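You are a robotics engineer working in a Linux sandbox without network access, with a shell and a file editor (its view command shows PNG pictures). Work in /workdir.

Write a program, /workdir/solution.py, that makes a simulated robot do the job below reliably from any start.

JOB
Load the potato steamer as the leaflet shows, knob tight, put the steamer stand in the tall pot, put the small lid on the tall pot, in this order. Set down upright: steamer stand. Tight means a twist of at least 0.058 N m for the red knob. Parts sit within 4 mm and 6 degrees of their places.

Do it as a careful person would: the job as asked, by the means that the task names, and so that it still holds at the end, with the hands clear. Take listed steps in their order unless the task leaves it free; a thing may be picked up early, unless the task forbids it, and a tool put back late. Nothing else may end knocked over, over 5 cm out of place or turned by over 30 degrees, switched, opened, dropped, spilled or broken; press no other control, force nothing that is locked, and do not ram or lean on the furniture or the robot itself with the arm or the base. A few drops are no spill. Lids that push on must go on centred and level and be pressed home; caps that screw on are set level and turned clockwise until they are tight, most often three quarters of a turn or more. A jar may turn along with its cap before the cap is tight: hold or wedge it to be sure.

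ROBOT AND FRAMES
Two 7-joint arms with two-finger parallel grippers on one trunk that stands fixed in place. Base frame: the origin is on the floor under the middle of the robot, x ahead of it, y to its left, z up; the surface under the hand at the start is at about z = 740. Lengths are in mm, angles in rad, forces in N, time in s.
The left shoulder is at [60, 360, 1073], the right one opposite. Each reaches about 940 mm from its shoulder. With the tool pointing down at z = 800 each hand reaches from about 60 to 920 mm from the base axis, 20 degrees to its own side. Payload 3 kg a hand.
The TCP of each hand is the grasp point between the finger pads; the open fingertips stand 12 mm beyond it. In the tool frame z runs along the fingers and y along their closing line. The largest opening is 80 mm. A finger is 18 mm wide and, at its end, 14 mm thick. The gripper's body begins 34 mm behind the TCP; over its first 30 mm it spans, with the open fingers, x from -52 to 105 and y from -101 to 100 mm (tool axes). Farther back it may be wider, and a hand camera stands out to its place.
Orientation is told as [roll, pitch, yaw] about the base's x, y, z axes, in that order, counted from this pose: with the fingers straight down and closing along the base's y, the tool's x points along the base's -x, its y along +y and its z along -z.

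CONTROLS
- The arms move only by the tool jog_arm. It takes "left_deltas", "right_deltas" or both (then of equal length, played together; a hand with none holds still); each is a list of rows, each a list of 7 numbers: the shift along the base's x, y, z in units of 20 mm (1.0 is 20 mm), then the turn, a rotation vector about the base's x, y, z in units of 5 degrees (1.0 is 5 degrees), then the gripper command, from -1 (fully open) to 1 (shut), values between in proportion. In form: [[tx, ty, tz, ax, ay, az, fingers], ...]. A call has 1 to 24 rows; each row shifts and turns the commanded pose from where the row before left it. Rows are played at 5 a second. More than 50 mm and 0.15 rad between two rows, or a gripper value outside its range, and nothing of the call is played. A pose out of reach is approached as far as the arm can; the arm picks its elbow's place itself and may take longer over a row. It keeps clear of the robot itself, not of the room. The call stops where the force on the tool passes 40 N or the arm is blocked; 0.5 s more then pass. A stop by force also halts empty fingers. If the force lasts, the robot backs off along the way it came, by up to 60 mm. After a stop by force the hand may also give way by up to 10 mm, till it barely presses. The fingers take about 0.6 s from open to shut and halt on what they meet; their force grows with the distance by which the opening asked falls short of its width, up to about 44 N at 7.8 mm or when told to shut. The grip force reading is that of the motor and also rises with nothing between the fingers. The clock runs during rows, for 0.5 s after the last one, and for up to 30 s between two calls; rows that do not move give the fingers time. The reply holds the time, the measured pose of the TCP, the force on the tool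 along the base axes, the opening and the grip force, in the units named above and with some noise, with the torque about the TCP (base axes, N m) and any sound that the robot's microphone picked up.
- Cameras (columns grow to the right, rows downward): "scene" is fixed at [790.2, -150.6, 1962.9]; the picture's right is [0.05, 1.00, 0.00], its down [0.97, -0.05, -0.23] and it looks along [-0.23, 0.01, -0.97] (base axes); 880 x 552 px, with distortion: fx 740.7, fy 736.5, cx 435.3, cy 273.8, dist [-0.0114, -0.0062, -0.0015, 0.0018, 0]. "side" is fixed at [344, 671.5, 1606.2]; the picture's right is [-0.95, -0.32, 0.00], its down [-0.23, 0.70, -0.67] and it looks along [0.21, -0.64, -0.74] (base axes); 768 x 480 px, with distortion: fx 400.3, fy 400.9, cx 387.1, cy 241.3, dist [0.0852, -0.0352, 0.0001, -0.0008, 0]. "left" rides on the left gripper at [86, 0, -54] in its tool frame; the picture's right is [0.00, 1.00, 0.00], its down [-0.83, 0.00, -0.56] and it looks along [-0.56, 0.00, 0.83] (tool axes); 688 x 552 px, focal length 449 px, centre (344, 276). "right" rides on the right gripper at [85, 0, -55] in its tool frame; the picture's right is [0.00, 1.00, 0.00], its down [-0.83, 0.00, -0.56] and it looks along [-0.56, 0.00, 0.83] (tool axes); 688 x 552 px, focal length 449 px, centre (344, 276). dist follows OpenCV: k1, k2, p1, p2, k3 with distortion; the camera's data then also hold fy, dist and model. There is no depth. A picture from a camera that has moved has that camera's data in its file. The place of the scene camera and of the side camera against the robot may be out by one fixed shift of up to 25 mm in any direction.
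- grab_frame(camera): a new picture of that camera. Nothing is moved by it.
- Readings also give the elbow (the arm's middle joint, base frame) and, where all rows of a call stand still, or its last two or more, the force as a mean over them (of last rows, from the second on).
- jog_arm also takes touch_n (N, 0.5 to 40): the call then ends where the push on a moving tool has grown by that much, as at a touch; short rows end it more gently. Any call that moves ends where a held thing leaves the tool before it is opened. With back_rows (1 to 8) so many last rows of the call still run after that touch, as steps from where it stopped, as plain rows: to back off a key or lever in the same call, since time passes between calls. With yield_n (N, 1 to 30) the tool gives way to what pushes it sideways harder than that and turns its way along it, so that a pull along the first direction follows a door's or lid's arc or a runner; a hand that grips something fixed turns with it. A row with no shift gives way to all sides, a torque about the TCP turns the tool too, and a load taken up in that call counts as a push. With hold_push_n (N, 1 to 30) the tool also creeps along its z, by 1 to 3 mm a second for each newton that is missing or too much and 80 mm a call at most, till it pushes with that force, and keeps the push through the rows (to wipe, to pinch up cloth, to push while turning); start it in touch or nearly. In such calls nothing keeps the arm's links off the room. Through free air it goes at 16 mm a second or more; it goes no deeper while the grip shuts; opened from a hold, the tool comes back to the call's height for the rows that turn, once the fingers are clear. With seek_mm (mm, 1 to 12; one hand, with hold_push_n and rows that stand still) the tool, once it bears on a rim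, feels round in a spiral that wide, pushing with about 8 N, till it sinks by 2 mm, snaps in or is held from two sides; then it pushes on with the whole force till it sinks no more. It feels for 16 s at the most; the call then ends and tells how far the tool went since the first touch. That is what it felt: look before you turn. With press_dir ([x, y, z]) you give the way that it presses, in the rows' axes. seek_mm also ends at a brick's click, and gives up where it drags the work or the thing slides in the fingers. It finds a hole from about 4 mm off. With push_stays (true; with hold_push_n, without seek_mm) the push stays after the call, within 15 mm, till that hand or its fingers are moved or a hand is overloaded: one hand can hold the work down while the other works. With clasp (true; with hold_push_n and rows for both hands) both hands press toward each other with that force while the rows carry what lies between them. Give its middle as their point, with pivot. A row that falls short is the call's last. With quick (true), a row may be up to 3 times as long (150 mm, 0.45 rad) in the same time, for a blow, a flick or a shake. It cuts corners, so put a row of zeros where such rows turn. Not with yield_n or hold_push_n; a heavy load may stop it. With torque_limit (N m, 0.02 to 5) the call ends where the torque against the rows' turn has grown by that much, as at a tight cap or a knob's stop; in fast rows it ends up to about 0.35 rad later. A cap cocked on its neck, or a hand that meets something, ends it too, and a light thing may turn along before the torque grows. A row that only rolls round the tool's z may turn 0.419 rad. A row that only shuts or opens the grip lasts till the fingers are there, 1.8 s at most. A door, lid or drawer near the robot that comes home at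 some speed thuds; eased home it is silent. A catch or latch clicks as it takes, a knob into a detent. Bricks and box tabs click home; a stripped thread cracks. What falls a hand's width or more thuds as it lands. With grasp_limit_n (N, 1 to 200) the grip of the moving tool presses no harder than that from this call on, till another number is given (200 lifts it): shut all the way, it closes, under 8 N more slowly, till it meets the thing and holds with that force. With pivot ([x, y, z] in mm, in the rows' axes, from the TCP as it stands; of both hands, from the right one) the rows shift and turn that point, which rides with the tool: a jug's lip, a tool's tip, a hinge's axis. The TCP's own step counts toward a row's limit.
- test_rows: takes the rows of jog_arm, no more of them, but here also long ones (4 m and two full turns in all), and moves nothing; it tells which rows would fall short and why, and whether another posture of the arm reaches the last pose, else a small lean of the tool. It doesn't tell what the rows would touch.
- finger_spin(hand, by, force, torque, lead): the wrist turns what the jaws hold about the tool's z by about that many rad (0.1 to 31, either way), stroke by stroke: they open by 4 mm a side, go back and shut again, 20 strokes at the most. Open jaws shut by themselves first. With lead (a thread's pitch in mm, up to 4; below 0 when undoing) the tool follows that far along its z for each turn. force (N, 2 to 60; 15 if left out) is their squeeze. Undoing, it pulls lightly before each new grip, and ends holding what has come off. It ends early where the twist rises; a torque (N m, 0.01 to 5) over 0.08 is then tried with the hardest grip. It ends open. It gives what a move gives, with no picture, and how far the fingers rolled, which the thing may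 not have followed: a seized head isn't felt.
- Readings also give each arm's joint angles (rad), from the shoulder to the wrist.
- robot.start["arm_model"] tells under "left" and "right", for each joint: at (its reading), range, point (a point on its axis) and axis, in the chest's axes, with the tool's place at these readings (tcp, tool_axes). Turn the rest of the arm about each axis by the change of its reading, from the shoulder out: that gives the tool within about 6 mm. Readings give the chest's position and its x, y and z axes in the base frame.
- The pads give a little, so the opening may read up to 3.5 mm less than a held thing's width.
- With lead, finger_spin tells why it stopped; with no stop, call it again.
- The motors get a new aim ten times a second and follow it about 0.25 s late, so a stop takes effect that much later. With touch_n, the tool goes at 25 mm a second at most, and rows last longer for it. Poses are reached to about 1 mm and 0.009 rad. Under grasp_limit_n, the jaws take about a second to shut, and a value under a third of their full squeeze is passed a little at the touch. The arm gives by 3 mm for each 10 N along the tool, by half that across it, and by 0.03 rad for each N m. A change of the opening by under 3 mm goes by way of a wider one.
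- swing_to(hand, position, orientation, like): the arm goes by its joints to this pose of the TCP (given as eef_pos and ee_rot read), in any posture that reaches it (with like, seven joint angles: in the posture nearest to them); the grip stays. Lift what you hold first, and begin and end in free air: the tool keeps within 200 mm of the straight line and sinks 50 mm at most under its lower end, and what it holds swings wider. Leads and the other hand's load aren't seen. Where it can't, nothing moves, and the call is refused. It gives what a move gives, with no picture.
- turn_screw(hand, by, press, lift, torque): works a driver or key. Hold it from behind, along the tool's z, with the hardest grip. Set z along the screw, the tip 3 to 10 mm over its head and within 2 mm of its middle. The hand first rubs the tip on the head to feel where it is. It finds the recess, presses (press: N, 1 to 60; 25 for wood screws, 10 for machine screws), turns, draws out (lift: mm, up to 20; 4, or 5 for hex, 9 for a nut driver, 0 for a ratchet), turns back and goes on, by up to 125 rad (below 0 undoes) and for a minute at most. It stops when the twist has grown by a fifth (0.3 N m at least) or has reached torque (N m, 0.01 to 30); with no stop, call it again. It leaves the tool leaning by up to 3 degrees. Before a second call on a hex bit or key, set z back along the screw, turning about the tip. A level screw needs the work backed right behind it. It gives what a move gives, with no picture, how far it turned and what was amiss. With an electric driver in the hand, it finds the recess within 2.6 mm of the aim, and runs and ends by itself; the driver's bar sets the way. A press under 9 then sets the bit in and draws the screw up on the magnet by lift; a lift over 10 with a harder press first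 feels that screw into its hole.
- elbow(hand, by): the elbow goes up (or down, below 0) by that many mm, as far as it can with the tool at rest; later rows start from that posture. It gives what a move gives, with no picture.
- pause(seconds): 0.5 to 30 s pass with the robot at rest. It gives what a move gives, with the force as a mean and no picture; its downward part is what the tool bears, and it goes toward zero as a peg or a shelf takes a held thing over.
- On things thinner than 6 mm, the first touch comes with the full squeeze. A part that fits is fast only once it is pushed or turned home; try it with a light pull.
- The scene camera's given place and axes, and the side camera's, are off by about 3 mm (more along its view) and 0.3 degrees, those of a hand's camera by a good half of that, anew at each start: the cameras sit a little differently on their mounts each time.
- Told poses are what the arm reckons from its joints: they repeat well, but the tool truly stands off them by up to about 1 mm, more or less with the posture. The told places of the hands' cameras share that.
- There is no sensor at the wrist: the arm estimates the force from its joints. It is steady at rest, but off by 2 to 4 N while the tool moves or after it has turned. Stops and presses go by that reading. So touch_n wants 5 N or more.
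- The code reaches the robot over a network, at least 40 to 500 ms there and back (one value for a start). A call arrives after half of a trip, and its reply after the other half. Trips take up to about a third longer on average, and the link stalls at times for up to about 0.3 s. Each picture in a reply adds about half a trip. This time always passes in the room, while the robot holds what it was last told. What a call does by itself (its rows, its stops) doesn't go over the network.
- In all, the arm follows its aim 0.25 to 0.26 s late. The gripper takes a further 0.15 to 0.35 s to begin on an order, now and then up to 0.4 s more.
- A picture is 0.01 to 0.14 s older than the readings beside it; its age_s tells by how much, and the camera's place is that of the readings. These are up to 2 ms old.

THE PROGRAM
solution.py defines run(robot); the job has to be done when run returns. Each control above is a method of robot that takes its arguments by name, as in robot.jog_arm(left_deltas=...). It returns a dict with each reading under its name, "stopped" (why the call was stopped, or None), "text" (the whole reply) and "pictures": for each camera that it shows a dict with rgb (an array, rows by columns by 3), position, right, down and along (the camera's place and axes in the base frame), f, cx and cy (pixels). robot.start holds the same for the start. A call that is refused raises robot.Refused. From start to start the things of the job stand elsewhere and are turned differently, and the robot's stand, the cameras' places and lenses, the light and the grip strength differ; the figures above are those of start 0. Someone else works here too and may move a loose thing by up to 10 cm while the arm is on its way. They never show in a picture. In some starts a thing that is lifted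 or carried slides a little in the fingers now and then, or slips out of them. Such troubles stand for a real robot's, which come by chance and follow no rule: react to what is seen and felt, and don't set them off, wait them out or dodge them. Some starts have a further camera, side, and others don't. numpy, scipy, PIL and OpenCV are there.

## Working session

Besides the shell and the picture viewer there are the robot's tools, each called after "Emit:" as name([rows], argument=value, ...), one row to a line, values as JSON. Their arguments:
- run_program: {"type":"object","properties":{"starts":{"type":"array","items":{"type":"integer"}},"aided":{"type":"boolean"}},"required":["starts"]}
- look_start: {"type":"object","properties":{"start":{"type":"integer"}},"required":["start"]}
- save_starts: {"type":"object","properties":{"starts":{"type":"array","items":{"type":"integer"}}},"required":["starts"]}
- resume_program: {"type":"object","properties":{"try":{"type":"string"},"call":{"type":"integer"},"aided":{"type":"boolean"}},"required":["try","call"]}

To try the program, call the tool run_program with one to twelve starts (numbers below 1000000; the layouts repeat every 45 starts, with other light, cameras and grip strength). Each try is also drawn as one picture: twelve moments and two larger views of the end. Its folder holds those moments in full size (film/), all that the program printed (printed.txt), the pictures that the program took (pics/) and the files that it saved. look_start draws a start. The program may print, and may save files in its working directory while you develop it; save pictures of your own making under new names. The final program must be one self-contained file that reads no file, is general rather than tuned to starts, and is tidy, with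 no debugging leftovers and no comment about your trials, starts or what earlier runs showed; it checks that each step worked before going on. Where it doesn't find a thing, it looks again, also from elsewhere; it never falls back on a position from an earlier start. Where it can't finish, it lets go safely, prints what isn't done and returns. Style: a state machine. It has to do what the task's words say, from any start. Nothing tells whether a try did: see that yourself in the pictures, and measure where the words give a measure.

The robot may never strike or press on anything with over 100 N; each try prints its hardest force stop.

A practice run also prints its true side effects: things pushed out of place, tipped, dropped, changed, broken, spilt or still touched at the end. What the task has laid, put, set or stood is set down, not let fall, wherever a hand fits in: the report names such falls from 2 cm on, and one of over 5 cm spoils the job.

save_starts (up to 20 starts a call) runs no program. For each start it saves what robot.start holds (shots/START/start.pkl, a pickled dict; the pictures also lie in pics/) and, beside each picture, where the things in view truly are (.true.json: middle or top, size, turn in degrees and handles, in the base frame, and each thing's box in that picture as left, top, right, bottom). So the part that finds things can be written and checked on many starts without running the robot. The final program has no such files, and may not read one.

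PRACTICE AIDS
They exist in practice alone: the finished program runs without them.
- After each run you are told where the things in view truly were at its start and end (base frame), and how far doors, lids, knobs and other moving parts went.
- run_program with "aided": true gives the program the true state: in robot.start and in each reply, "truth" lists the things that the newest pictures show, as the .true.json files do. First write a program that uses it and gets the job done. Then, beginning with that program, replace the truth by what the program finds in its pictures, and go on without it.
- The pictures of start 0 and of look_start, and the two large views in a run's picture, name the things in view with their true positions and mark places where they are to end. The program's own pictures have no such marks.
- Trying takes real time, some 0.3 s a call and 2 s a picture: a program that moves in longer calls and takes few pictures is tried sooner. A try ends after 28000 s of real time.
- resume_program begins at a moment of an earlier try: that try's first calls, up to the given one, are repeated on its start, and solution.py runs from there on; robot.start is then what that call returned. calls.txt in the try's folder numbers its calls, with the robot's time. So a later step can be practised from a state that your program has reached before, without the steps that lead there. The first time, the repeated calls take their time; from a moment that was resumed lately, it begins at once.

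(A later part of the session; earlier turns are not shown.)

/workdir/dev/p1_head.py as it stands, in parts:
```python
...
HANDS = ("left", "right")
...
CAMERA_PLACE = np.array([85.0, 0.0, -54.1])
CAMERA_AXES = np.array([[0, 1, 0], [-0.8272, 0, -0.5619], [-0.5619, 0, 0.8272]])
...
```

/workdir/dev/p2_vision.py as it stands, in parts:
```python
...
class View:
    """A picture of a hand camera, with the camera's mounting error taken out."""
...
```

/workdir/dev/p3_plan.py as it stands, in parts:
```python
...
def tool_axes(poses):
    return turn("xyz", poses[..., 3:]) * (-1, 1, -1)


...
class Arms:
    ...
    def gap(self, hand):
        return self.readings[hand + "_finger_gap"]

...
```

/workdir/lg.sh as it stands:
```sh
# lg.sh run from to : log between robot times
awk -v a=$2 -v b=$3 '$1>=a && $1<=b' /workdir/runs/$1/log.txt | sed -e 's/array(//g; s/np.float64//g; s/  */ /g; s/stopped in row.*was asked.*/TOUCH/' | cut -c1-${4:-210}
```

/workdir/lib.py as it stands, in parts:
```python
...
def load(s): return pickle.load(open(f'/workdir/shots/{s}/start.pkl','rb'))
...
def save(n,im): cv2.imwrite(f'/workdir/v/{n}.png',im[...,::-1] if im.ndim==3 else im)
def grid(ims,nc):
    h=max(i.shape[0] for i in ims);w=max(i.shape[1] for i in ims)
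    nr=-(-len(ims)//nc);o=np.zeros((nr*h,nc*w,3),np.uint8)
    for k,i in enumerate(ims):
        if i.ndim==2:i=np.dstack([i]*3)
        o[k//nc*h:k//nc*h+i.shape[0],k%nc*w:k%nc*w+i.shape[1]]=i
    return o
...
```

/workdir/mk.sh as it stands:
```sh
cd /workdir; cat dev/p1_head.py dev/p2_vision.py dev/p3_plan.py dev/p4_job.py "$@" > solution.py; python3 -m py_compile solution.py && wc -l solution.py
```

```bash
cd /workdir && sh lg.sh 012_start1 378 545 175 | grep -v "let_go\|look " | awk '{if ($2=="truth") next; print}' | sed 's/\[[-0-9 ]*\] *\(TOUCH\)\?$/\1/' | head -90; grep truth runs/012_start1/log.txt | awk '$1>370 && $1<510' | sed "s/('potato[^)]*),\? \?//g" | cut -c1-250
```

```text
 378.4 grip l 2 [682.5 205.4 766. 0.1 0.2 10.1] F [-1.3, -0.4, 0.3] -0.09 gap 29.0 33.1 
 378.4 plan Plan(cost=(0.2721276235251352), hand='left', take=[682. , 205.7, 766. , 0. , 0. , 10. ]), leave=[593.5, 67.2, 914. , 0. , 0. , 10. ]), opening=46.0)
 378.4 == SET_KNOB (3, 0, False, False)
 382.0 move l 13 [593.2 67.3 984. 0. 0. 66.6] F [0.7, -1.5, -4.1] -0.33 gap 29.0 32.9 
 382.0 find_knobs [593.1 67.6 978.1] [([591.4, 64.3, 978.1]), 0.86, (0.0), (0.0), 'err', [-1.6, -2.7]))]
 382.0 find_knobs [593.1 67.6 972.1] [([594.5, 71.9, 972.1]), 0.86, (0.0), (0.0), 'err', [1.5, 4.9]))]
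 382.0 find_knobs [593.1 67.6 984.1] [([588.2, 56.7, 984.1]), 0.86, (0.0), (0.0), 'err', [ -4.8, -10.3]))]
 382.0 knob z 975.4 tcp [593.1 67.6 984.1]
 382.0 find_plates [593.5 67.2 844. ] [([593.5, 67.3, 842.9]), 0.8, (58.9), (0.2), 'err', [0.5, 1.3]))]
 384.0 move l 2 [593.2 67.7 937.2 -0.1 0.2 67.5] F [-0.9, -2.4, -4.0] -0.18 gap 29.0 33.9 
 385.1 move l 1 [594. 67. 928.6 0.1 -0.3 67.5] F [-0.7, -0.7, -4.2] -0.08 gap 29.0 32.9 
 387.2 feel l 9 [593.6 67. 921. 0.2 -0.3 67.5] F [1.2, 0.2, 2.7] -0.07 gap 29.0 32.7 TOUCH
 388.5 move l 2 [592.9 67. 983.2 0. 0.1 66.9] F [0.1, -2.4, -0.4] -0.3 gap 29.0 32.8 
 388.5 find_knobs [593. 67.6 977.6] [([591.2, 64.3, 977.6]), 0.86, (0.0), (0.0), 'err', [-1.8, -2.7]))]
 388.5 find_knobs [593. 67.6 971.6] [([594.4, 71.8, 971.6]), 0.86, (0.0), (0.0), 'err', [1.4, 4.8]))]
 388.5 find_knobs [593. 67.6 983.6] [([588. , 56.7, 983.6]), 0.86, (0.0), (0.0), 'err', [ -5. , -10.3]))]
 388.5 knob z 974.9 tcp [593. 67.6 983.6]
 388.5 find_plates [593.5 67.3 844. ] [([593.5, 67.3, 843. ]), 0.8, (58.9), (0.2), 'err', [0.5, 1.3]))]
 390.6 move l 2 [594.9 69.2 937.4 -0.1 0.2 67.2] F [1.0, 0.0, 1.3] -0.04 gap 29.0 33.2 
 391.7 move l 1 [593.9 69. 929. -0.1 0.2 67.5] F [0.5, -0.2, 1.1] -0.13 gap 29.0 33.0 
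 394.0 feel l 9 [594.1 68.3 920.9 0.2 -0.2 67. ] F [-0.4, 1.2, 0.5] 0.17 gap 29.0 32.9 TOUCH
 395.3 move l 2 [593. 68.5 984.1 -0.1 0.1 67.4] F [1.8, 0.0, -0.7] 0.08 gap 29.0 32.8 
 395.3 find_knobs [593.2 69. 978. ] [([591.5, 65.6, 978. ]), 0.86, (0.0), (0.0), 'err', [-1.5, -3.4]))]
 395.3 find_knobs [593.2 69. 972. ] [([594.6, 73.2, 972. ]), 0.86, (0.0), (0.0), 'err', [1.6, 4.2]))]
 395.3 find_knobs [593.2 69. 984. ] [([588.4, 58. , 984. ]), 0.86, (0.0), (0.0), 'err', [ -4.6, -11. ]))]
 395.3 knob z 975.3 tcp [593.2 69. 984. ]
 395.3 find_plates [593.5 67.3 844. ] [([593.4, 67.3, 843.1]), 0.8, (58.7), (0.2), 'err', [0.4, 1.3]))]
 397.2 move l 2 [593.6 65.3 936.8 -0.2 0.1 67.4] F [-0.4, 0.5, -1.0] 0.06 gap 29.0 32.9 
 398.3 move l 1 [592.5 65.2 928.5 0. -0.4 66.9] F [0.8, 0.1, -1.3] 0.05 gap 29.0 32.6 
 401.3 feel l 9 [593.2 65.2 914. 0. 0.2 67.4] F [-0.3, -0.9, 0.9] -0.09 gap 29.0 33.2 TOUCH
 401.3 == TIGHTEN_KNOB (3, 0, False, False)
 404.7 turn_knob l 12 [ 592.7 65.2 913.1 0. 0.2 -213.9] F [-1.9, 3.8, 9.9] 0.34 gap 29.0 32.5 
 409.9 grip_knob_anew l 13 [592.1 65.6 911.9 -0.1 0.2 67.6] F [-0.9, -1.5, 0.6] 0.06 gap 46.0 0.0 
 412.1 grip l 2 [592.3 64.9 911.9 0. 0.2 67.1] F [2.8, -1.2, 0.8] -0.02 gap 29.0 33.0 
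 415.4 turn_knob l 12 [ 593. 64.9 911.1 0.1 0.2 -215.1] F [-1.5, 4.1, 10.4] 0.38 gap 29.0 32.3 
 420.6 grip_knob_anew l 13 [591.9 65. 909.9 0. 0.2 68. ] F [-2.2, -0.2, 1.0] -0.1 gap 46.0 0.1 
 422.3 grip l 2 [592.3 65. 910.2 0. 0.2 67.5] F [1.5, -1.8, 2.0] -0.04 gap 29.4 32.8 
 425.6 turn_knob l 12 [ 592.2 65.1 909.1 0.1 0.3 -214.6] F [-2.6, 4.3, 10.3] 0.41 gap 29.4 32.6 
 430.8 grip_knob_anew l 13 [591.9 65.2 909. 0.1 0.4 67.7] F [0.8, -0.7, 1.0] -0.01 gap 46.5 0.0 
 432.6 grip l 2 [592.3 65.3 908.9 0.2 0.4 67.2] F [2.2, 0.2, 1.9] -0.09 gap 29.0 33.5 
 435.9 turn_knob l 12 [ 592.1 64.7 908.1 0.2 0.3 -214.8] F [-5.2, 3.3, 9.9] 0.35 gap 29.0 33.2 
 441.2 grip_knob_anew l 13 [592.3 65.3 909. -0.1 0.2 67.5] F [-1.5, 1.7, 0.5] -0.11 gap 46.0 0.1 
 443.0 grip l 2 [592.3 64.9 909.2 -0.1 0.2 67.2] F [0.3, 1.3, 0.6] 0.0 gap 29.2 32.6 
 446.4 turn_knob l 12 [ 592.3 64.7 908.4 0. 0.2 -215. ] F [-3.6, 3.3, 13.2] 0.42 gap 29.2 32.9 
 451.6 grip_knob_anew l 13 [591.8 64.9 907.9 0.1 0.3 67.5] F [0.9, 0.6, 0.7] -0.17 gap 46.2 0.0 
 453.8 grip l 2 [592.3 64.8 907.6 0.2 0.3 67.4] F [1.4, -0.5, -0.6] -0.19 gap 29.2 32.6 
 457.1 turn_knob l 12 [ 591.8 65. 906.9 0.3 0.3 -214.8] F [-2.4, 2.7, 11.0] 0.44 gap 29.2 32.9 
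 462.1 grip_knob_anew l 13 [592.4 65.6 906.9 0.1 0.3 67.5] F [-1.5, -0.5, -1.1] -0.05 gap 46.0 0.0 
 464.2 grip l 2 [592.3 65.4 906.9 0. 0.2 67.1] F [-3.2, -1.2, -2.3] -0.08 gap 29.4 33.2 
 467.5 turn_knob l 12 [ 591.7 64.9 906. 0. 0.2 -214.9] F [-6.2, 3.3, 11.4] 0.39 gap 29.4 32.2 
 472.6 grip_knob_anew l 13 [592. 64.6 905.9 0.2 0. 67.4] F [0.3, -1.1, 1.6] -0.05 gap 46.5 0.0 
 474.6 grip l 2 [592.4 65.1 905.7 0.2 0.1 67.3] F [2.3, -0.5, 0.0] 0.01 gap 29.0 33.0 
 476.0 tighten_knob l 2 [592.4 65.1 905.7 0.2 0.1 67.3] F [0.3, 0.3, 4.0] -0.03 gap 29.0 33.8 
 476.0 find_plates [593.4 67.3 844. ] [([592.7, 65.9, 842.7]), 0.6, (58.2), (0.3), 'err', [-0.3, 0.9]))]
 478.8 turn_knob l 6 [592.3 64.9 905.6 0.1 0. 13.1] F [-0.3, -1.0, 7.1] 0.1 gap 29.0 32.9 
 478.8 find_plates [592.7 65.9 844. ] [([593. , 66. , 842.8]), 0.55, (58.1), (0.2), 'err', [0., 1.]))]
 481.6 turn_knob l 6 [592.6 64.3 905.6 0.1 0.1 -40.6] F [-2.3, 0.3, 10.2] 0.25 gap 29.0 33.5 
 481.6 find_plates [593. 66. 844.] [([593. , 65.8, 842.4]), 0.52, (58.5), (0.3), 'err', [-0. , 0.8]))]
 484.6 turn_knob l 6 [592.2 64.2 905.4 0.1 0. -94.9] F [-3.2, 1.6, 11.4] 0.41 gap 29.0 33.0 
 484.6 find_plates [593. 65.8 844. ] [([592.9, 65.5, 842.6]), 0.63, (59.2), (0.4), 'err', [-0.1, 0.5]))]
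 487.3 turn_knob l 6 [ 591.8 64.4 905.2 0.2 -0.1 -148.6] F [-1.7, 2.4, 12.9] 0.53 gap 29.0 32.9 
 487.3 find_plates [592.9 65.5 844. ] [([592.8, 65.8, 842.5]), 0.6, (57.9), (0.4), 'err', [-0.2, 0.8]))]
 490.0 turn_knob l 6 [ 591.5 64.7 904.9 0.1 0.3 -202.9] F [-5.0, 3.0, 13.0] 0.61 gap 29.0 32.6 
 490.0 find_plates [592.8 65.8 844. ] [([592.6, 65.6, 842.6]), 0.61, (32.9), (0.2), 'err', [-0.4, 0.6]))]
 495.9 grip_knob_anew l 13 [592.1 65.7 906. 0.2 0.2 67.9] F [0.5, 0.5, -0.5] -0.04 gap 46.0 0.1 
 498.2 grip l 2 [592.3 64.9 906. 0.1 0.2 67.5] F [-0.5, 0.7, -0.6] 0.03 gap 29.0 33.1 
 499.5 tighten_knob l 2 [592.3 64.9 906. 0.2 0.2 67.5] F [-1.2, 1.1, 3.3] -0.02 gap 29.0 33.0 
 499.5 find_plates [592.6 65.6 844. ] [([592.7, 65.7, 842.7]), 0.61, (31.8), (0.1), 'err', [-0.3, 0.7]))]
 502.4 turn_knob l 6 [592.4 65. 905.4 0. 0. 13.7] F [-3.0, -1.0, 6.8] 0.29 gap 29.0 33.3 
 502.4 find_plates [592.7 65.7 844. ] [([592.8, 65.1, 842.8]), 0.54, (110.4), (0.2), 'err', [-0.2, 0.1]))]
 502.4 find_knobs [592.4 65.5 899.6] [([590.6, 64.9, 899.6]), 0.86, (0.0), (0.0), 'err', [-1.4, -0.1]))]
 502.4 find_knobs [592.4 65.5 893.6] 
 502.4 find_knobs [592.4 65.5 905.6] [([582.4, 62.9, 905.6]), 0.86, (0.0), (0.0), 'err', [-9.6, -2.1]))]
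 502.4 knob z 898.3 tcp [592.4 65.5 905.6]
 505.1 == INSPECT_STAND (3, 0, True, False)
 507.1 move l 5 [638.3 74.6 960.7 0.1 30.1 13.2] F [-3.0, 1.3, 3.6] 0.05 gap 46.0 0.0 
 507.1 find_plates [592.8 65.1 844. ] [([592.7, 65.3, 843. ]), 0.82, (111.8), (0.3), 'err', [-0.3, 0.3]))]
 507.1 cups [([576.7, 105.2]), [0.1, 1.3]), 0.86), ([566.1, 31.5]), [-2.3, -0.5]), 0.83), ([635.2, 59.2]), [-2.3, 1.5]), 0.82)]
 507.1 == TAKE_STAND (3, 0, True, False)
 511.0 move l 11 [ 349.7 381.4 1129.7 -0.1 -0.2 0.2] F [-0.1, 0.6, 3.7] 0.09 gap 46.0 0.1 
 513.9 move r 6 [ 609.8 -365.1 1089.9 -0.2 29.8 0. ] F [2.5, -3.7, -3.5] -0.17 gap 49.7 0.0 
 513.9 find_pot [ 566.5 -364.9 740. ] [([ 567.2, -363.7, 740. ]), 0.94, (165.0), (0.0), 'err', [-0.8, 1.3]))]
 518.3 move r 10 [595. 65. 984. 0.1 8.4 20. ] F [0.2, -2.9, -3.0] -0.07 gap 45.8 0.0 
 518.3 find_plates [592.7 65.3 844. ] [([592.3, 65.1, 843.6]), 0.76, (109.0), (0.2), 'err', [-0.7, 0.1]))]
 521.1 move r 2 [593.1 65.8 927.5 0. 7.9 20. ] F [0.5, -4.2, -2.0] 0.02 gap 45.8 0.0 
 523.0 feel r 5 [593.3 66.4 904.5 0. 7.9 20. ] F [1.2, 2.2, 2.1] 0.08 gap 45.8 0.1 
 525.2 grip r 2 [593.3 66. 904.7 0.1 7.9 20. ] F [1.8, 1.1, 1.6] 0.1 gap 29.0 32.8 
 525.2 plan Plan(cost=(-0.13539730468523278), hand='right', take=[593.1, 65.4, 905. , 0. , 8. , 20. ]), leave=[ 568. , -363.4, 911.9, 0. , 8. , 20. ]), opening=46.0)
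 525.2 == LOWER_STAND (3, 0, True, False)
 533.7 move r 33 [ 566.4 -363.7 1105. -0.2 7.9 19.9] F [0.8, 3.3, -4.9] -0.18 gap 29.0 32.7 
 476.0   truth [('stand', 592.0, 64.0, 819.0, 16.0, 0), ('plate', 593.0, 65.0, 865.0, -32.0, 0), ('plate', 593.0, 65.0, 781.0, -33.0, 0), ('plate', 593.0, 65.0, 823.0, -33.0, 0), ('knob', 592.0, 64.0, 900.0, 142.0, 0)]
 478.8   truth [('stand', 592.0, 64.0, 819.0, 16.0, 0), ('plate', 593.0, 65.0, 865.0, -32.0, 0), ('plate', 593.0, 65.0, 781.0, -33.0, 0), ('plate', 593.0, 65.0, 823.0, -33.0, 0), ('knob', 592.0, 64.0, 900.0, 88.0, 0)]
 481.6   truth [('stand', 592.0, 64.0, 819.0, 16.0, 0), ('plate', 593.0, 65.0, 865.0, -32.0, 0), ('plate', 593.0, 65.0, 781.0, -33.0, 0), ('plate', 593.0, 65.0, 823.0, -33.0, 0), ('knob', 592.0, 64.0, 900.0, 34.0, 0)]
 484.6   truth [('stand', 592.0, 64.0, 819.0, 16.0, 0), ('plate', 593.0, 65.0, 865.0, -32.0, 0), ('plate', 593.0, 65.0, 781.0, -33.0, 0), ('plate', 593.0, 65.0, 823.0, -33.0, 0), ('knob', 592.0, 64.0, 900.0, -20.0, 0)]
 487.3   truth [('stand', 592.0, 64.0, 819.0, 16.0, 0), ('plate', 593.0, 65.0, 865.0, -32.0, 0), ('plate', 593.0, 65.0, 781.0, -33.0, 0), ('plate', 593.0, 65.0, 823.0, -33.0, 0), ('knob', 592.0, 64.0, 899.0, -74.0, 0)]
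 490.0   truth [('stand', 592.0, 64.0, 819.0, -10.0, 0), ('plate', 593.0, 65.0, 865.0, -58.0, 0), ('plate', 593.0, 64.0, 781.0, -59.0, 0), ('plate', 593.0, 65.0, 823.0, -59.0, 0), ('knob', 592.0, 64.0, 899.0, -126.0, 0)]
 499.5   truth [('stand', 592.0, 64.0, 819.0, -10.0, 0), ('plate', 593.0, 65.0, 865.0, -58.0, 0), ('plate', 593.0, 64.0, 781.0, -59.0, 0), ('plate', 593.0, 65.0, 823.0, -59.0, 0), ('knob', 592.0, 64.0, 899.0, -126.0, 0)]
 502.4   truth [('stand', 592.0, 65.0, 819.0, -51.0, 0), ('plate', 593.0, 64.0, 865.0, -99.0, 0), ('plate', 593.0, 64.0, 781.0, -101.0, 0), ('plate', 593.0, 65.0, 823.0, -101.0, 0), ('knob', 592.0, 65.0, 899.0, -177.0, 0)]
 507.1   truth [('stand', 592.0, 65.0, 819.0, -51.0, 0), ('plate', 593.0, 64.0, 865.0, -99.0, 0), ('plate', 593.0, 64.0, 781.0, -101.0, 0), ('plate', 593.0, 65.0, 823.0, -101.0, 0), ('knob', 592.0, 65.0, 899.0, -177.0, 0)]
```

```bash
cd /workdir && cat > dev/tw.py <<'E'
import sys,time;sys.path.insert(0,'/workdir')
from lib import *
exec(''.join(open(f'/workdir/dev/{f}.py').read() for f in('p1_head','p2_vision','p3_plan','p4_job')))
np.set_printoptions(precision=2,suppress=True,linewidth=170)
def vw(f,n=None):
    if n is not None: f=glob.glob(f'/workdir/runs/{f}/p{n:03d}_*.pkl')[0]
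    p=pickle.load(open(f,'rb'));p['rgb']=cv2.imdecode(p['jpg'],1);p['file']=f
    try: v=View(p,p['read'][p['cam']+'_finger_gap'],p['error'])
    except TypeError: v=View(p,p['read'][p['cam']+'_finger_gap'],p['error'],CAMERA_PLACE)
    v.p=p;return v
def files(pat,state=''): return sorted(glob.glob(f'/workdir/runs/{pat}/p[0-9]*_{state}*.pkl'))
def show(L,nc=3,sc=.75,name='a'):
    ims=[]
    for r,n in L:
        v=vw(r,n);im=v.p['rgb'].copy();cv2.putText(im,v.p['file'].split('runs/')[1][:-4],(5,22),0,.7,(255,0,255),2);ims.append(im)
    save(name,cv2.resize(grid(ims,nc),None,fx=sc,fy=sc,interpolation=cv2.INTER_AREA))
E
cat > /tmp/a.py <<'E'
exec(open('/workdir/dev/tw.py').read())
for r in ('012_start0','012_start1','012_start4','012_start6'):
  for h in HANDS:
    D=[]
    for f in files(r):
        p=pickle.load(open(f,'rb'))
        if p['cam']!=h: continue
        R=tool_axes(np.r_[0,0,0,np.degrees(p['read'][h+'_ee_rot'])]);A=np.array([p[k] for k in('right','down','along')])
        D.append(np.r_[(np.array(p['position'])-p['read'][h+'_eef_pos'])@R,Rotation.from_matrix(R.T@A.T@CAMERA_AXES).as_rotvec()*1000])
    print(r,h,np.median(D,0),np.std(D,0))
E
python3 /tmp/a.py
for r in 0 4 6; do echo "--- $r"; grep -B4 '!!' runs/012_start$r/log.txt | sed -e 's/array(//g; s/np.float64//g; s/  */ /g; s/stopped in row.*was asked.*/TOUCH/' | cut -c1-230 | grep -v "truth\|stock" | head -$((r==0?26:r==4?23:13)); done
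```

```text
012_start0 left [ 85.56   0.12 -53.49  -0.75   0.57  -0.35] [0.58 0.39 0.28 1.32 1.24 1.01]
012_start0 right [ 85.07  -0.01 -55.22  -1.     0.14  -0.38] [0.38 0.39 0.29 1.32 1.3  0.78]
012_start1 left [ 84.8    0.4  -54.03  -0.69  -1.04  -0.28] [0.52 0.41 0.37 1.36 1.73 1.43]
012_start1 right [ 85.12   0.11 -55.32  -1.09  -1.42  -0.39] [0.32 0.33 0.37 1.96 1.24 1.27]
012_start4 left [ 84.96  -0.32 -53.7    0.12  -0.94   0.18] [0.51 0.33 0.37 1.15 1.32 1.1 ]
012_start4 right [ 85.41  -0.05 -55.13   0.06  -0.32   0.03] [0.32 0.41 0.32 1.33 1.58 1.58]
012_start6 left [ 85.15   0.17 -54.13   0.02  -0.56  -0.97] [0.31 0.29 0.2  0.83 0.85 0.85]
012_start6 right [ 85.18   0.11 -55.1    0.08  -0.65  -1.23] [0.25 0.25 0.23 0.94 0.91 0.8 ]
--- 0
 100.8 feel r 5 [758.8 23.2 771.2 -0.2 -16. 39.7] F [0.8, -1.0, -1.2] -0.12 gap 50.0 0.0 [ 23 63 8 70 -6 32 -10] 
 102.8 grip r 2 [757.7 22.8 771.4 0. -15.6 39.8] F [-0.2, -0.6, 12.4] 0.05 gap 29.9 23.0 [ 23 63 8 70 -6 32 -10] 
 102.8 plan Plan(cost=(2.5846842633296196), hand='right', take=[755.1, 21.8, 761.2, 0. , -15. , 40. ]), leave=[631.8, -24.9, 789.3, 0. , -15. , 140. ]), opening=50.0)
 102.8 == SEAT_POTATO (1, 8, False, False)
 103.9 !! the thing slipped out of the fingers
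--
 128.5 feel r 5 [758.9 22.8 770.3 -0.2 -15.5 39.6] F [0.7, 0.2, 0.4] -0.12 gap 50.0 0.0 [22 63 8 69 -7 33 -9] 
 130.5 grip r 2 [758.8 22.4 771.6 -0.4 -15.5 40.1] F [1.0, 1.5, 14.4] -0.04 gap 29.9 24.8 [22 63 8 70 -7 32 -9] 
 130.5 plan Plan(cost=(2.6700209950904377), hand='right', take=[756.3, 21.1, 761.2, 0. , -15. , 40. ]), leave=[632.7, -24.4, 789.2, 0. , -15. , 140. ]), opening=50.0)
 130.5 == SEAT_POTATO (1, 8, False, False)
 131.6 !! the thing slipped out of the fingers
--
 526.1 move l 13 [ 459.2 -142.9 1289. 0. -12. -75. ] F [0.1, 0.3, 1.8] -0.03 gap 50.3 0.0 [ 76 12 -30 76 12 83 -29] 
 526.1 look 70 left
 529.6 move l 13 [ 349.5 379.8 1130.2 -0.2 -0.1 -0.1] F [4.0, -5.5, -2.1] -0.17 gap 50.3 0.0 [ 40 -61 -32 151 -27 86 25] 
 529.6 find_pot [ 547.4 -470.3 740.3] []
 529.6 !! the pot is not where it was expected
--
 551.6 move r 7 [638.5 -33. 968.1 -0.2 20.2 0.1] F [1.5, -1.2, -0.6] -0.24 gap 79.7 0.1 [ 8 41 27 76 -7 84 33] 
 551.6 look 73 right
 551.6 find_plates [611. -33.3 844. ] []
 551.6 !! the stand is not where it was expected
--
 585.5 move l 13 [ 459.5 -144.6 1287.5 0. -12.1 -75.1] F [1.9, -1.2, 1.5] 0.11 gap 80.1 0.1 [ 77 12 -32 76 12 83 -29] 
 585.5 look 79 left
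 589.7 move l 13 [ 350.5 380.2 1130.3 0. -0.2 -0. ] F [2.1, -4.0, -3.7] -0.1 gap 80.1 0.1 [ 41 -61 -32 151 -28 87 26] 
--- 4
 329.7 == SEAT_POTATO (3, 3, False, False)
 332.3 move r 9 [611.3 47.4 993.3 -0.2 15.3 -9.8] F [-1.4, -2.2, -0.9] 0.17 gap 32.4 21.7 [19 37 20 76 -1 79 47] 
 332.3 look 41 right
 332.3 find_plates [652.6 48.9 844. ] []
 332.3 !! the stand is not where it was expected
--
 401.0 == SEAT_POTATO (3, 2, False, False)
 404.6 move r 14 [674. 14.1 993.6 -0.1 14.8 120.5] F [0.1, 2.3, -2.7] -0.3 gap 32.6 21.9 [ 20 37 20 78 -28 70 -73] 
 404.6 look 50 right
 404.6 find_plates [652.5 49.1 844. ] [([657.5, 40.3, 844.1]), 0.34, (45.0), (0.1), 'err', [ 4.5, -8.7]))]
 404.6 !! the stand has turned
--
 451.6 == SEAT_POTATO (3, 2, False, False)
 455.0 move r 13 [674.6 14.9 993.4 -0.3 14.7 120.1] F [0.6, 3.5, -1.3] -0.21 gap 33.2 22.3 [ 27 36 11 78 -23 69 -76] 
 455.0 look 56 right
 455.0 find_plates [652.5 50. 844. ] [([655.9, 41.9, 844. ]), 0.35, (45.0), (0.1), 'err', [ 2.9, -7.1]))]
 455.0 !! the stand has turned
--
 513.0 find_plates [652.6 39.4 844. ] [([653.6, 48.9, 844. ]), 0.79, (60.0), (0.2), 'err', [ 0.6, -0.1]))]
 513.0 cups [([675.1, 86.2]), None, None), ([610.6, 48.9]), [-1.7, -0.9]), 0.81), ([675.1, 11.7]), [-3.8, -0.7]), 0.84)]
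 513.0 == TAKE_POTATO (3, 1, False, False)
 513.0 !! the hand does not fit at the potato
--
--- 6
 220.7 look 33 left
 220.7 find_plates [459. 415. 744.2] [([459.6, 415.2, 743.5]), 0.69, (1.8), (0.3), 'err', [-0.4, 0.2]))]
 222.2 move l 4 [459.4 414.6 803.4 0.4 45.1 0.3] F [-0.7, -0.2, 5.4] 0.06 gap 49.9 0.0 [ 20 33 -26 121 8 74 -13] 
 223.7 feel l 5 [459.8 415.6 790.3 0.5 44.7 0.4] F [-0.4, 0.9, 1.0] -0.05 gap 49.9 0.0 [ 20 34 -25 121 9 73 -14] TOUCH
 223.7 !! the fingers met something beside the plate
--
 311.2 find_plates [547.6 47.3 844. ] [([555. , 51.8, 843.7]), 0.82, (55.9), (0.1), 'err', [-0. , -0.2]))]
 311.2 cups [([579.1, 87.4]), None, None), ([512.1, 54.9]), [-2.3, -0.9]), 0.79), ([573.8, 13.2]), [-2.9, -1.4]), 0.89)]
 311.2 == TAKE_POTATO (3, 1, False, False)
 311.2 !! the hand does not fit at the potato
--
 543.2 move l 12 [ 471.9 -107. 1288.8 0. -11.9 -75.3] F [-0.3, -1.9, -3.7] 0.16 gap 46.0 0.1 [ 57 7 -11 81 7 82 -30] 
 543.2 look 78 left
```

```bash
cd /workdir && cat > /tmp/a.py <<'E'
exec(open('/workdir/dev/tw.py').read())
show([('012_start0',70),('012_start0',71),('012_start0',72),('012_start4',41),('012_start4',50),('012_start0',82)])
ims=[cv2.resize(load(s)['pictures']['scene']['rgb'],None,fx=.6,fy=.6,interpolation=cv2.INTER_AREA) for s in (4,12,23)]
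save('b',grid(ims,3))
E
python3 /tmp/a.py; grep -B3 "not in its cup" runs/012_start0/log.txt | cut -c1-250|grep -v truth; grep -B12 -m1 "does not fit" runs/012_start4/log.txt | grep stock | cut -c1-450
```

```text
 612.2    find_plates [610.4 -33.6 844. ] [(array([611.8, -32. , 844.4]), 0.34, np.float64(45.3), np.float64(0.4), 'err', array([  9.8, -40. ]))]
 612.2    cups [(array([642. ,  -1.4]), None, None), (array([570.2, -21.1]), None, None), (array([623.2, -73.5]), None, None)]
 612.2 !! a potato is not in its cup
```

View /workdir/v/a.png

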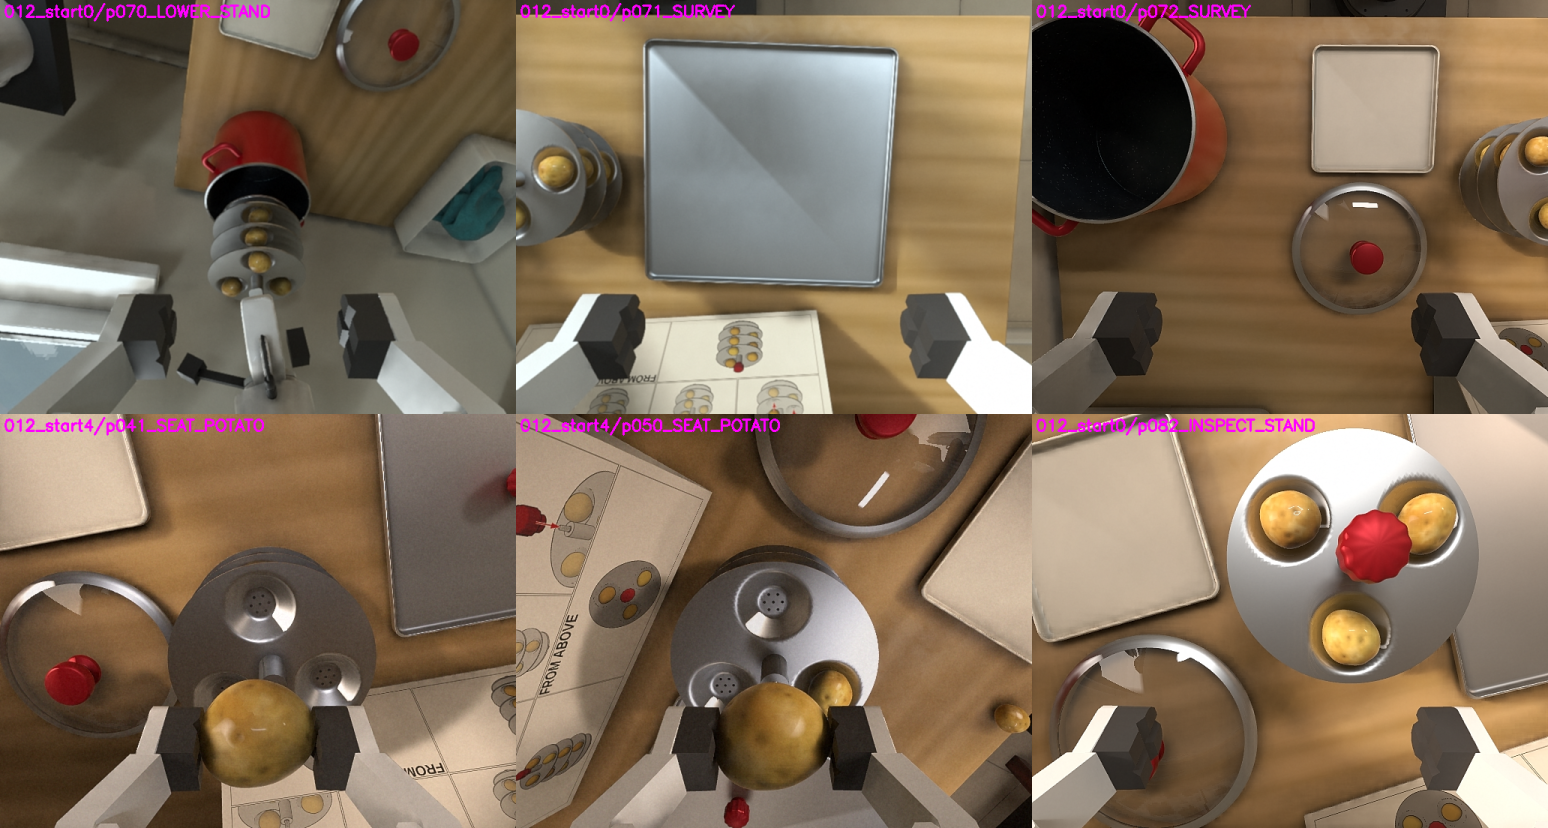

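View /workdir/v/b.png

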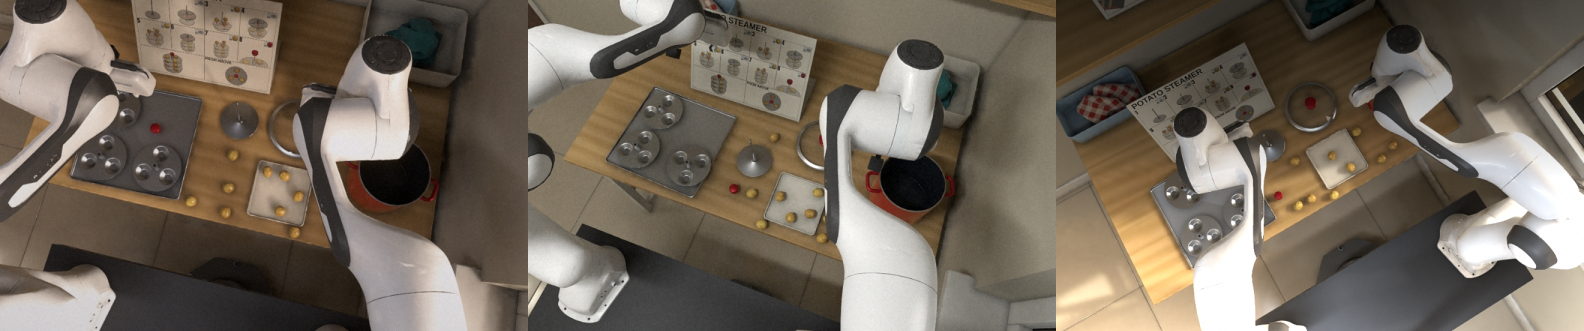

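```bash
cd /workdir && ls && wc -l dev/*.py && cat mk.sh ed.py lg.sh 2>/dev/null; cat dev/ed.py 2>/dev/null; cat dev/p1_head.py
```

```text
__pycache__
dev
ed.py
lg.sh
lib.py
mk.sh
pics
runs
shots
solution.py
start0
v
   44 dev/base.py
   38 dev/cal1.py
   44 dev/cal2.py
   26 dev/e1.py
   33 dev/e2.py
   32 dev/e3.py
   18 dev/e4.py
    5 dev/e5.py
   99 dev/p1_head.py
  421 dev/p2_vision.py
  303 dev/p3_plan.py
  621 dev/p4_job.py
   73 dev/p9_debug.py
   19 dev/t1.py
   21 dev/t2.py
   22 dev/tv.py
   16 dev/tw.py
 1835 total
cd /workdir; cat dev/p1_head.py dev/p2_vision.py dev/p3_plan.py dev/p4_job.py "$@" > solution.py; python3 -m py_compile solution.py && wc -l solution.py
import sys
def sub(f,*pairs):
    p='/workdir/dev/'+f;s=open(p).read()
    for a,b in zip(pairs[::2],pairs[1::2]):
        if s.count(a)!=1: print('!!!! count',s.count(a),repr(a[:70]));continue
        s=s.replace(a,b)
    open(p,'w').write(s)
def between(f,a,b,new):
    p='/workdir/dev/'+f;s=open(p).read();i=s.index(a);j=s.index(b,i+1)
    open(p,'w').write(s[:i]+new+s[j:])
# lg.sh run from to : log between robot times
awk -v a=$2 -v b=$3 '$1>=a && $1<=b' /workdir/runs/$1/log.txt | sed -e 's/array(//g; s/np.float64//g; s/  */ /g; s/stopped in row.*was asked.*/TOUCH/' | cut -c1-${4:-210}
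"""Load the potato steamer, put it in the tall pot and put the lid on.

A state machine (class Job) runs the steps. Everything is found with the two hand
cameras (View and the find_* functions), and each grasp is chosen from many hand
attitudes by reach and by clearance (the plan_* functions).
Lengths are in mm and angles in degrees, in the robot's base frame.
"""
from collections import Counter
from dataclasses import dataclass, field, replace
from enum import Enum
from itertools import product

import cv2
import numpy as np
from scipy import ndimage
from scipy.optimize import least_squares
from scipy.spatial.transform import Rotation

HANDS = ("left", "right")
UP = np.array([0.0, 0.0, 1.0])

# Sizes of the things; heights count from a thing's foot.
TABLE_Z = 740.0
TRAY_FLOOR, TRAY_RIM = 4.0, 12.0
BOSS_TOP, ROD_TOP = 20.0, 159.0
PLATE_RADIUS, PLATE_DISC, HUB_TOP, HUB_WIDTH = 72.5, 13.5, 42.0, 18.0
CUP_CIRCLE, CUP_RADIUS, CUP_SEAT = 43.0, 24.0, 16.5
POTATO_RADIUS, POTATO_MIDDLE = 15.5, 14.0
KNOB_WIDTH, KNOB_MIDDLE, KNOB_TOP = 29.0, 16.0, 27.0
KNOB_TRAVEL, THREAD_PITCH, TIGHT_TORQUE = 6.0, 1.0, 0.058
POT_RADIUS, POT_FLOOR, POT_TOP = 94.0, 7.0, 168.0
HANDLE_REACH, HANDLE_HEIGHT = 126.0, 146.0
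LID_RADIUS, LID_SINK, LID_KNOB_MIDDLE, LID_KNOB_WIDTH = 97.4, 6.0, 57.0, 39.0
TIERS = 3

# Level circles that show as edges: x, y, height, radius.
CUP_ANGLES = np.array([0.0, 120.0, 240.0])
CUP_RINGS = [(CUP_CIRCLE * np.cos(a), CUP_CIRCLE * np.sin(a), PLATE_DISC, CUP_RADIUS)
             for a in np.radians(CUP_ANGLES)]
HUB_RINGS = [(0, 0, HUB_TOP, HUB_WIDTH / 2), (0, 0, HUB_TOP, 3.6)]
PLATE_RINGS = [(0, 0, PLATE_DISC, PLATE_RADIUS)] + CUP_RINGS
STAND_RINGS = [(0, 0, 2.5, 60.0)]
POT_RINGS = [(0, 0, POT_TOP, POT_RADIUS), (0, 0, POT_TOP, 91.0)]
LID_RINGS = [(0, 0, 4.5, LID_RADIUS), (0, 0, 13.5, 85.0)]

# The hand, in tool axes. Pad edges run clockwise round the dark pad as the camera
# sees it, with y counted from the pad's face.
CAMERA_PLACE = np.array([85.0, 0.0, -54.1])
CAMERA_AXES = np.array([[0, 1, 0], [-0.8272, 0, -0.5619], [-0.5619, 0, 0.8272]])
CAMERA_LEAN = 34.2
PAD_EDGES = np.array([
    [[8.7, -8.0, 11.0], [8.7, -0.5, 11.0]],
    [[-8.7, 0.1, 2.0], [-8.7, 0.1, -3.5]],
    [[-8.7, -0.5, -4.2], [-8.7, -7.7, -4.2]],
    [[-7.0, -8.25, -4.2], [7.0, -7.85, -4.6]],
    [[8.7, -9.25, -3.5], [8.7, -9.25, 9.5]],
])


def turn(axis, degrees):
    return Rotation.from_euler(axis, degrees, degrees=True).as_matrix()


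def heading(degrees):
    """Level unit vector(s) in the given direction."""
    a = np.radians(degrees)
    return np.stack([np.cos(a), np.sin(a), np.zeros_like(a)], axis=-1)


def unit(vector):
    return vector / np.linalg.norm(vector, axis=-1, keepdims=True)


def wrap(angle, period=360.0):
    return (angle + period / 2) % period - period / 2


def apart(a, b):
    """Level distance between points."""
    return np.linalg.norm(np.asarray(a)[..., :2] - np.asarray(b)[..., :2], axis=-1)


def at_height(point, z):
    return np.array([point[0], point[1], z], float)


def dot(a, b):
    return (a * b).sum(axis=-1, keepdims=True)


def tier_foot(tier):
    """Height of a plate's foot over the stand's foot; the lowest tier is 1."""
    return BOSS_TOP + (tier - 1) * HUB_TOP


class Setback(Exception):
    """A step did not go as it should have."""
```

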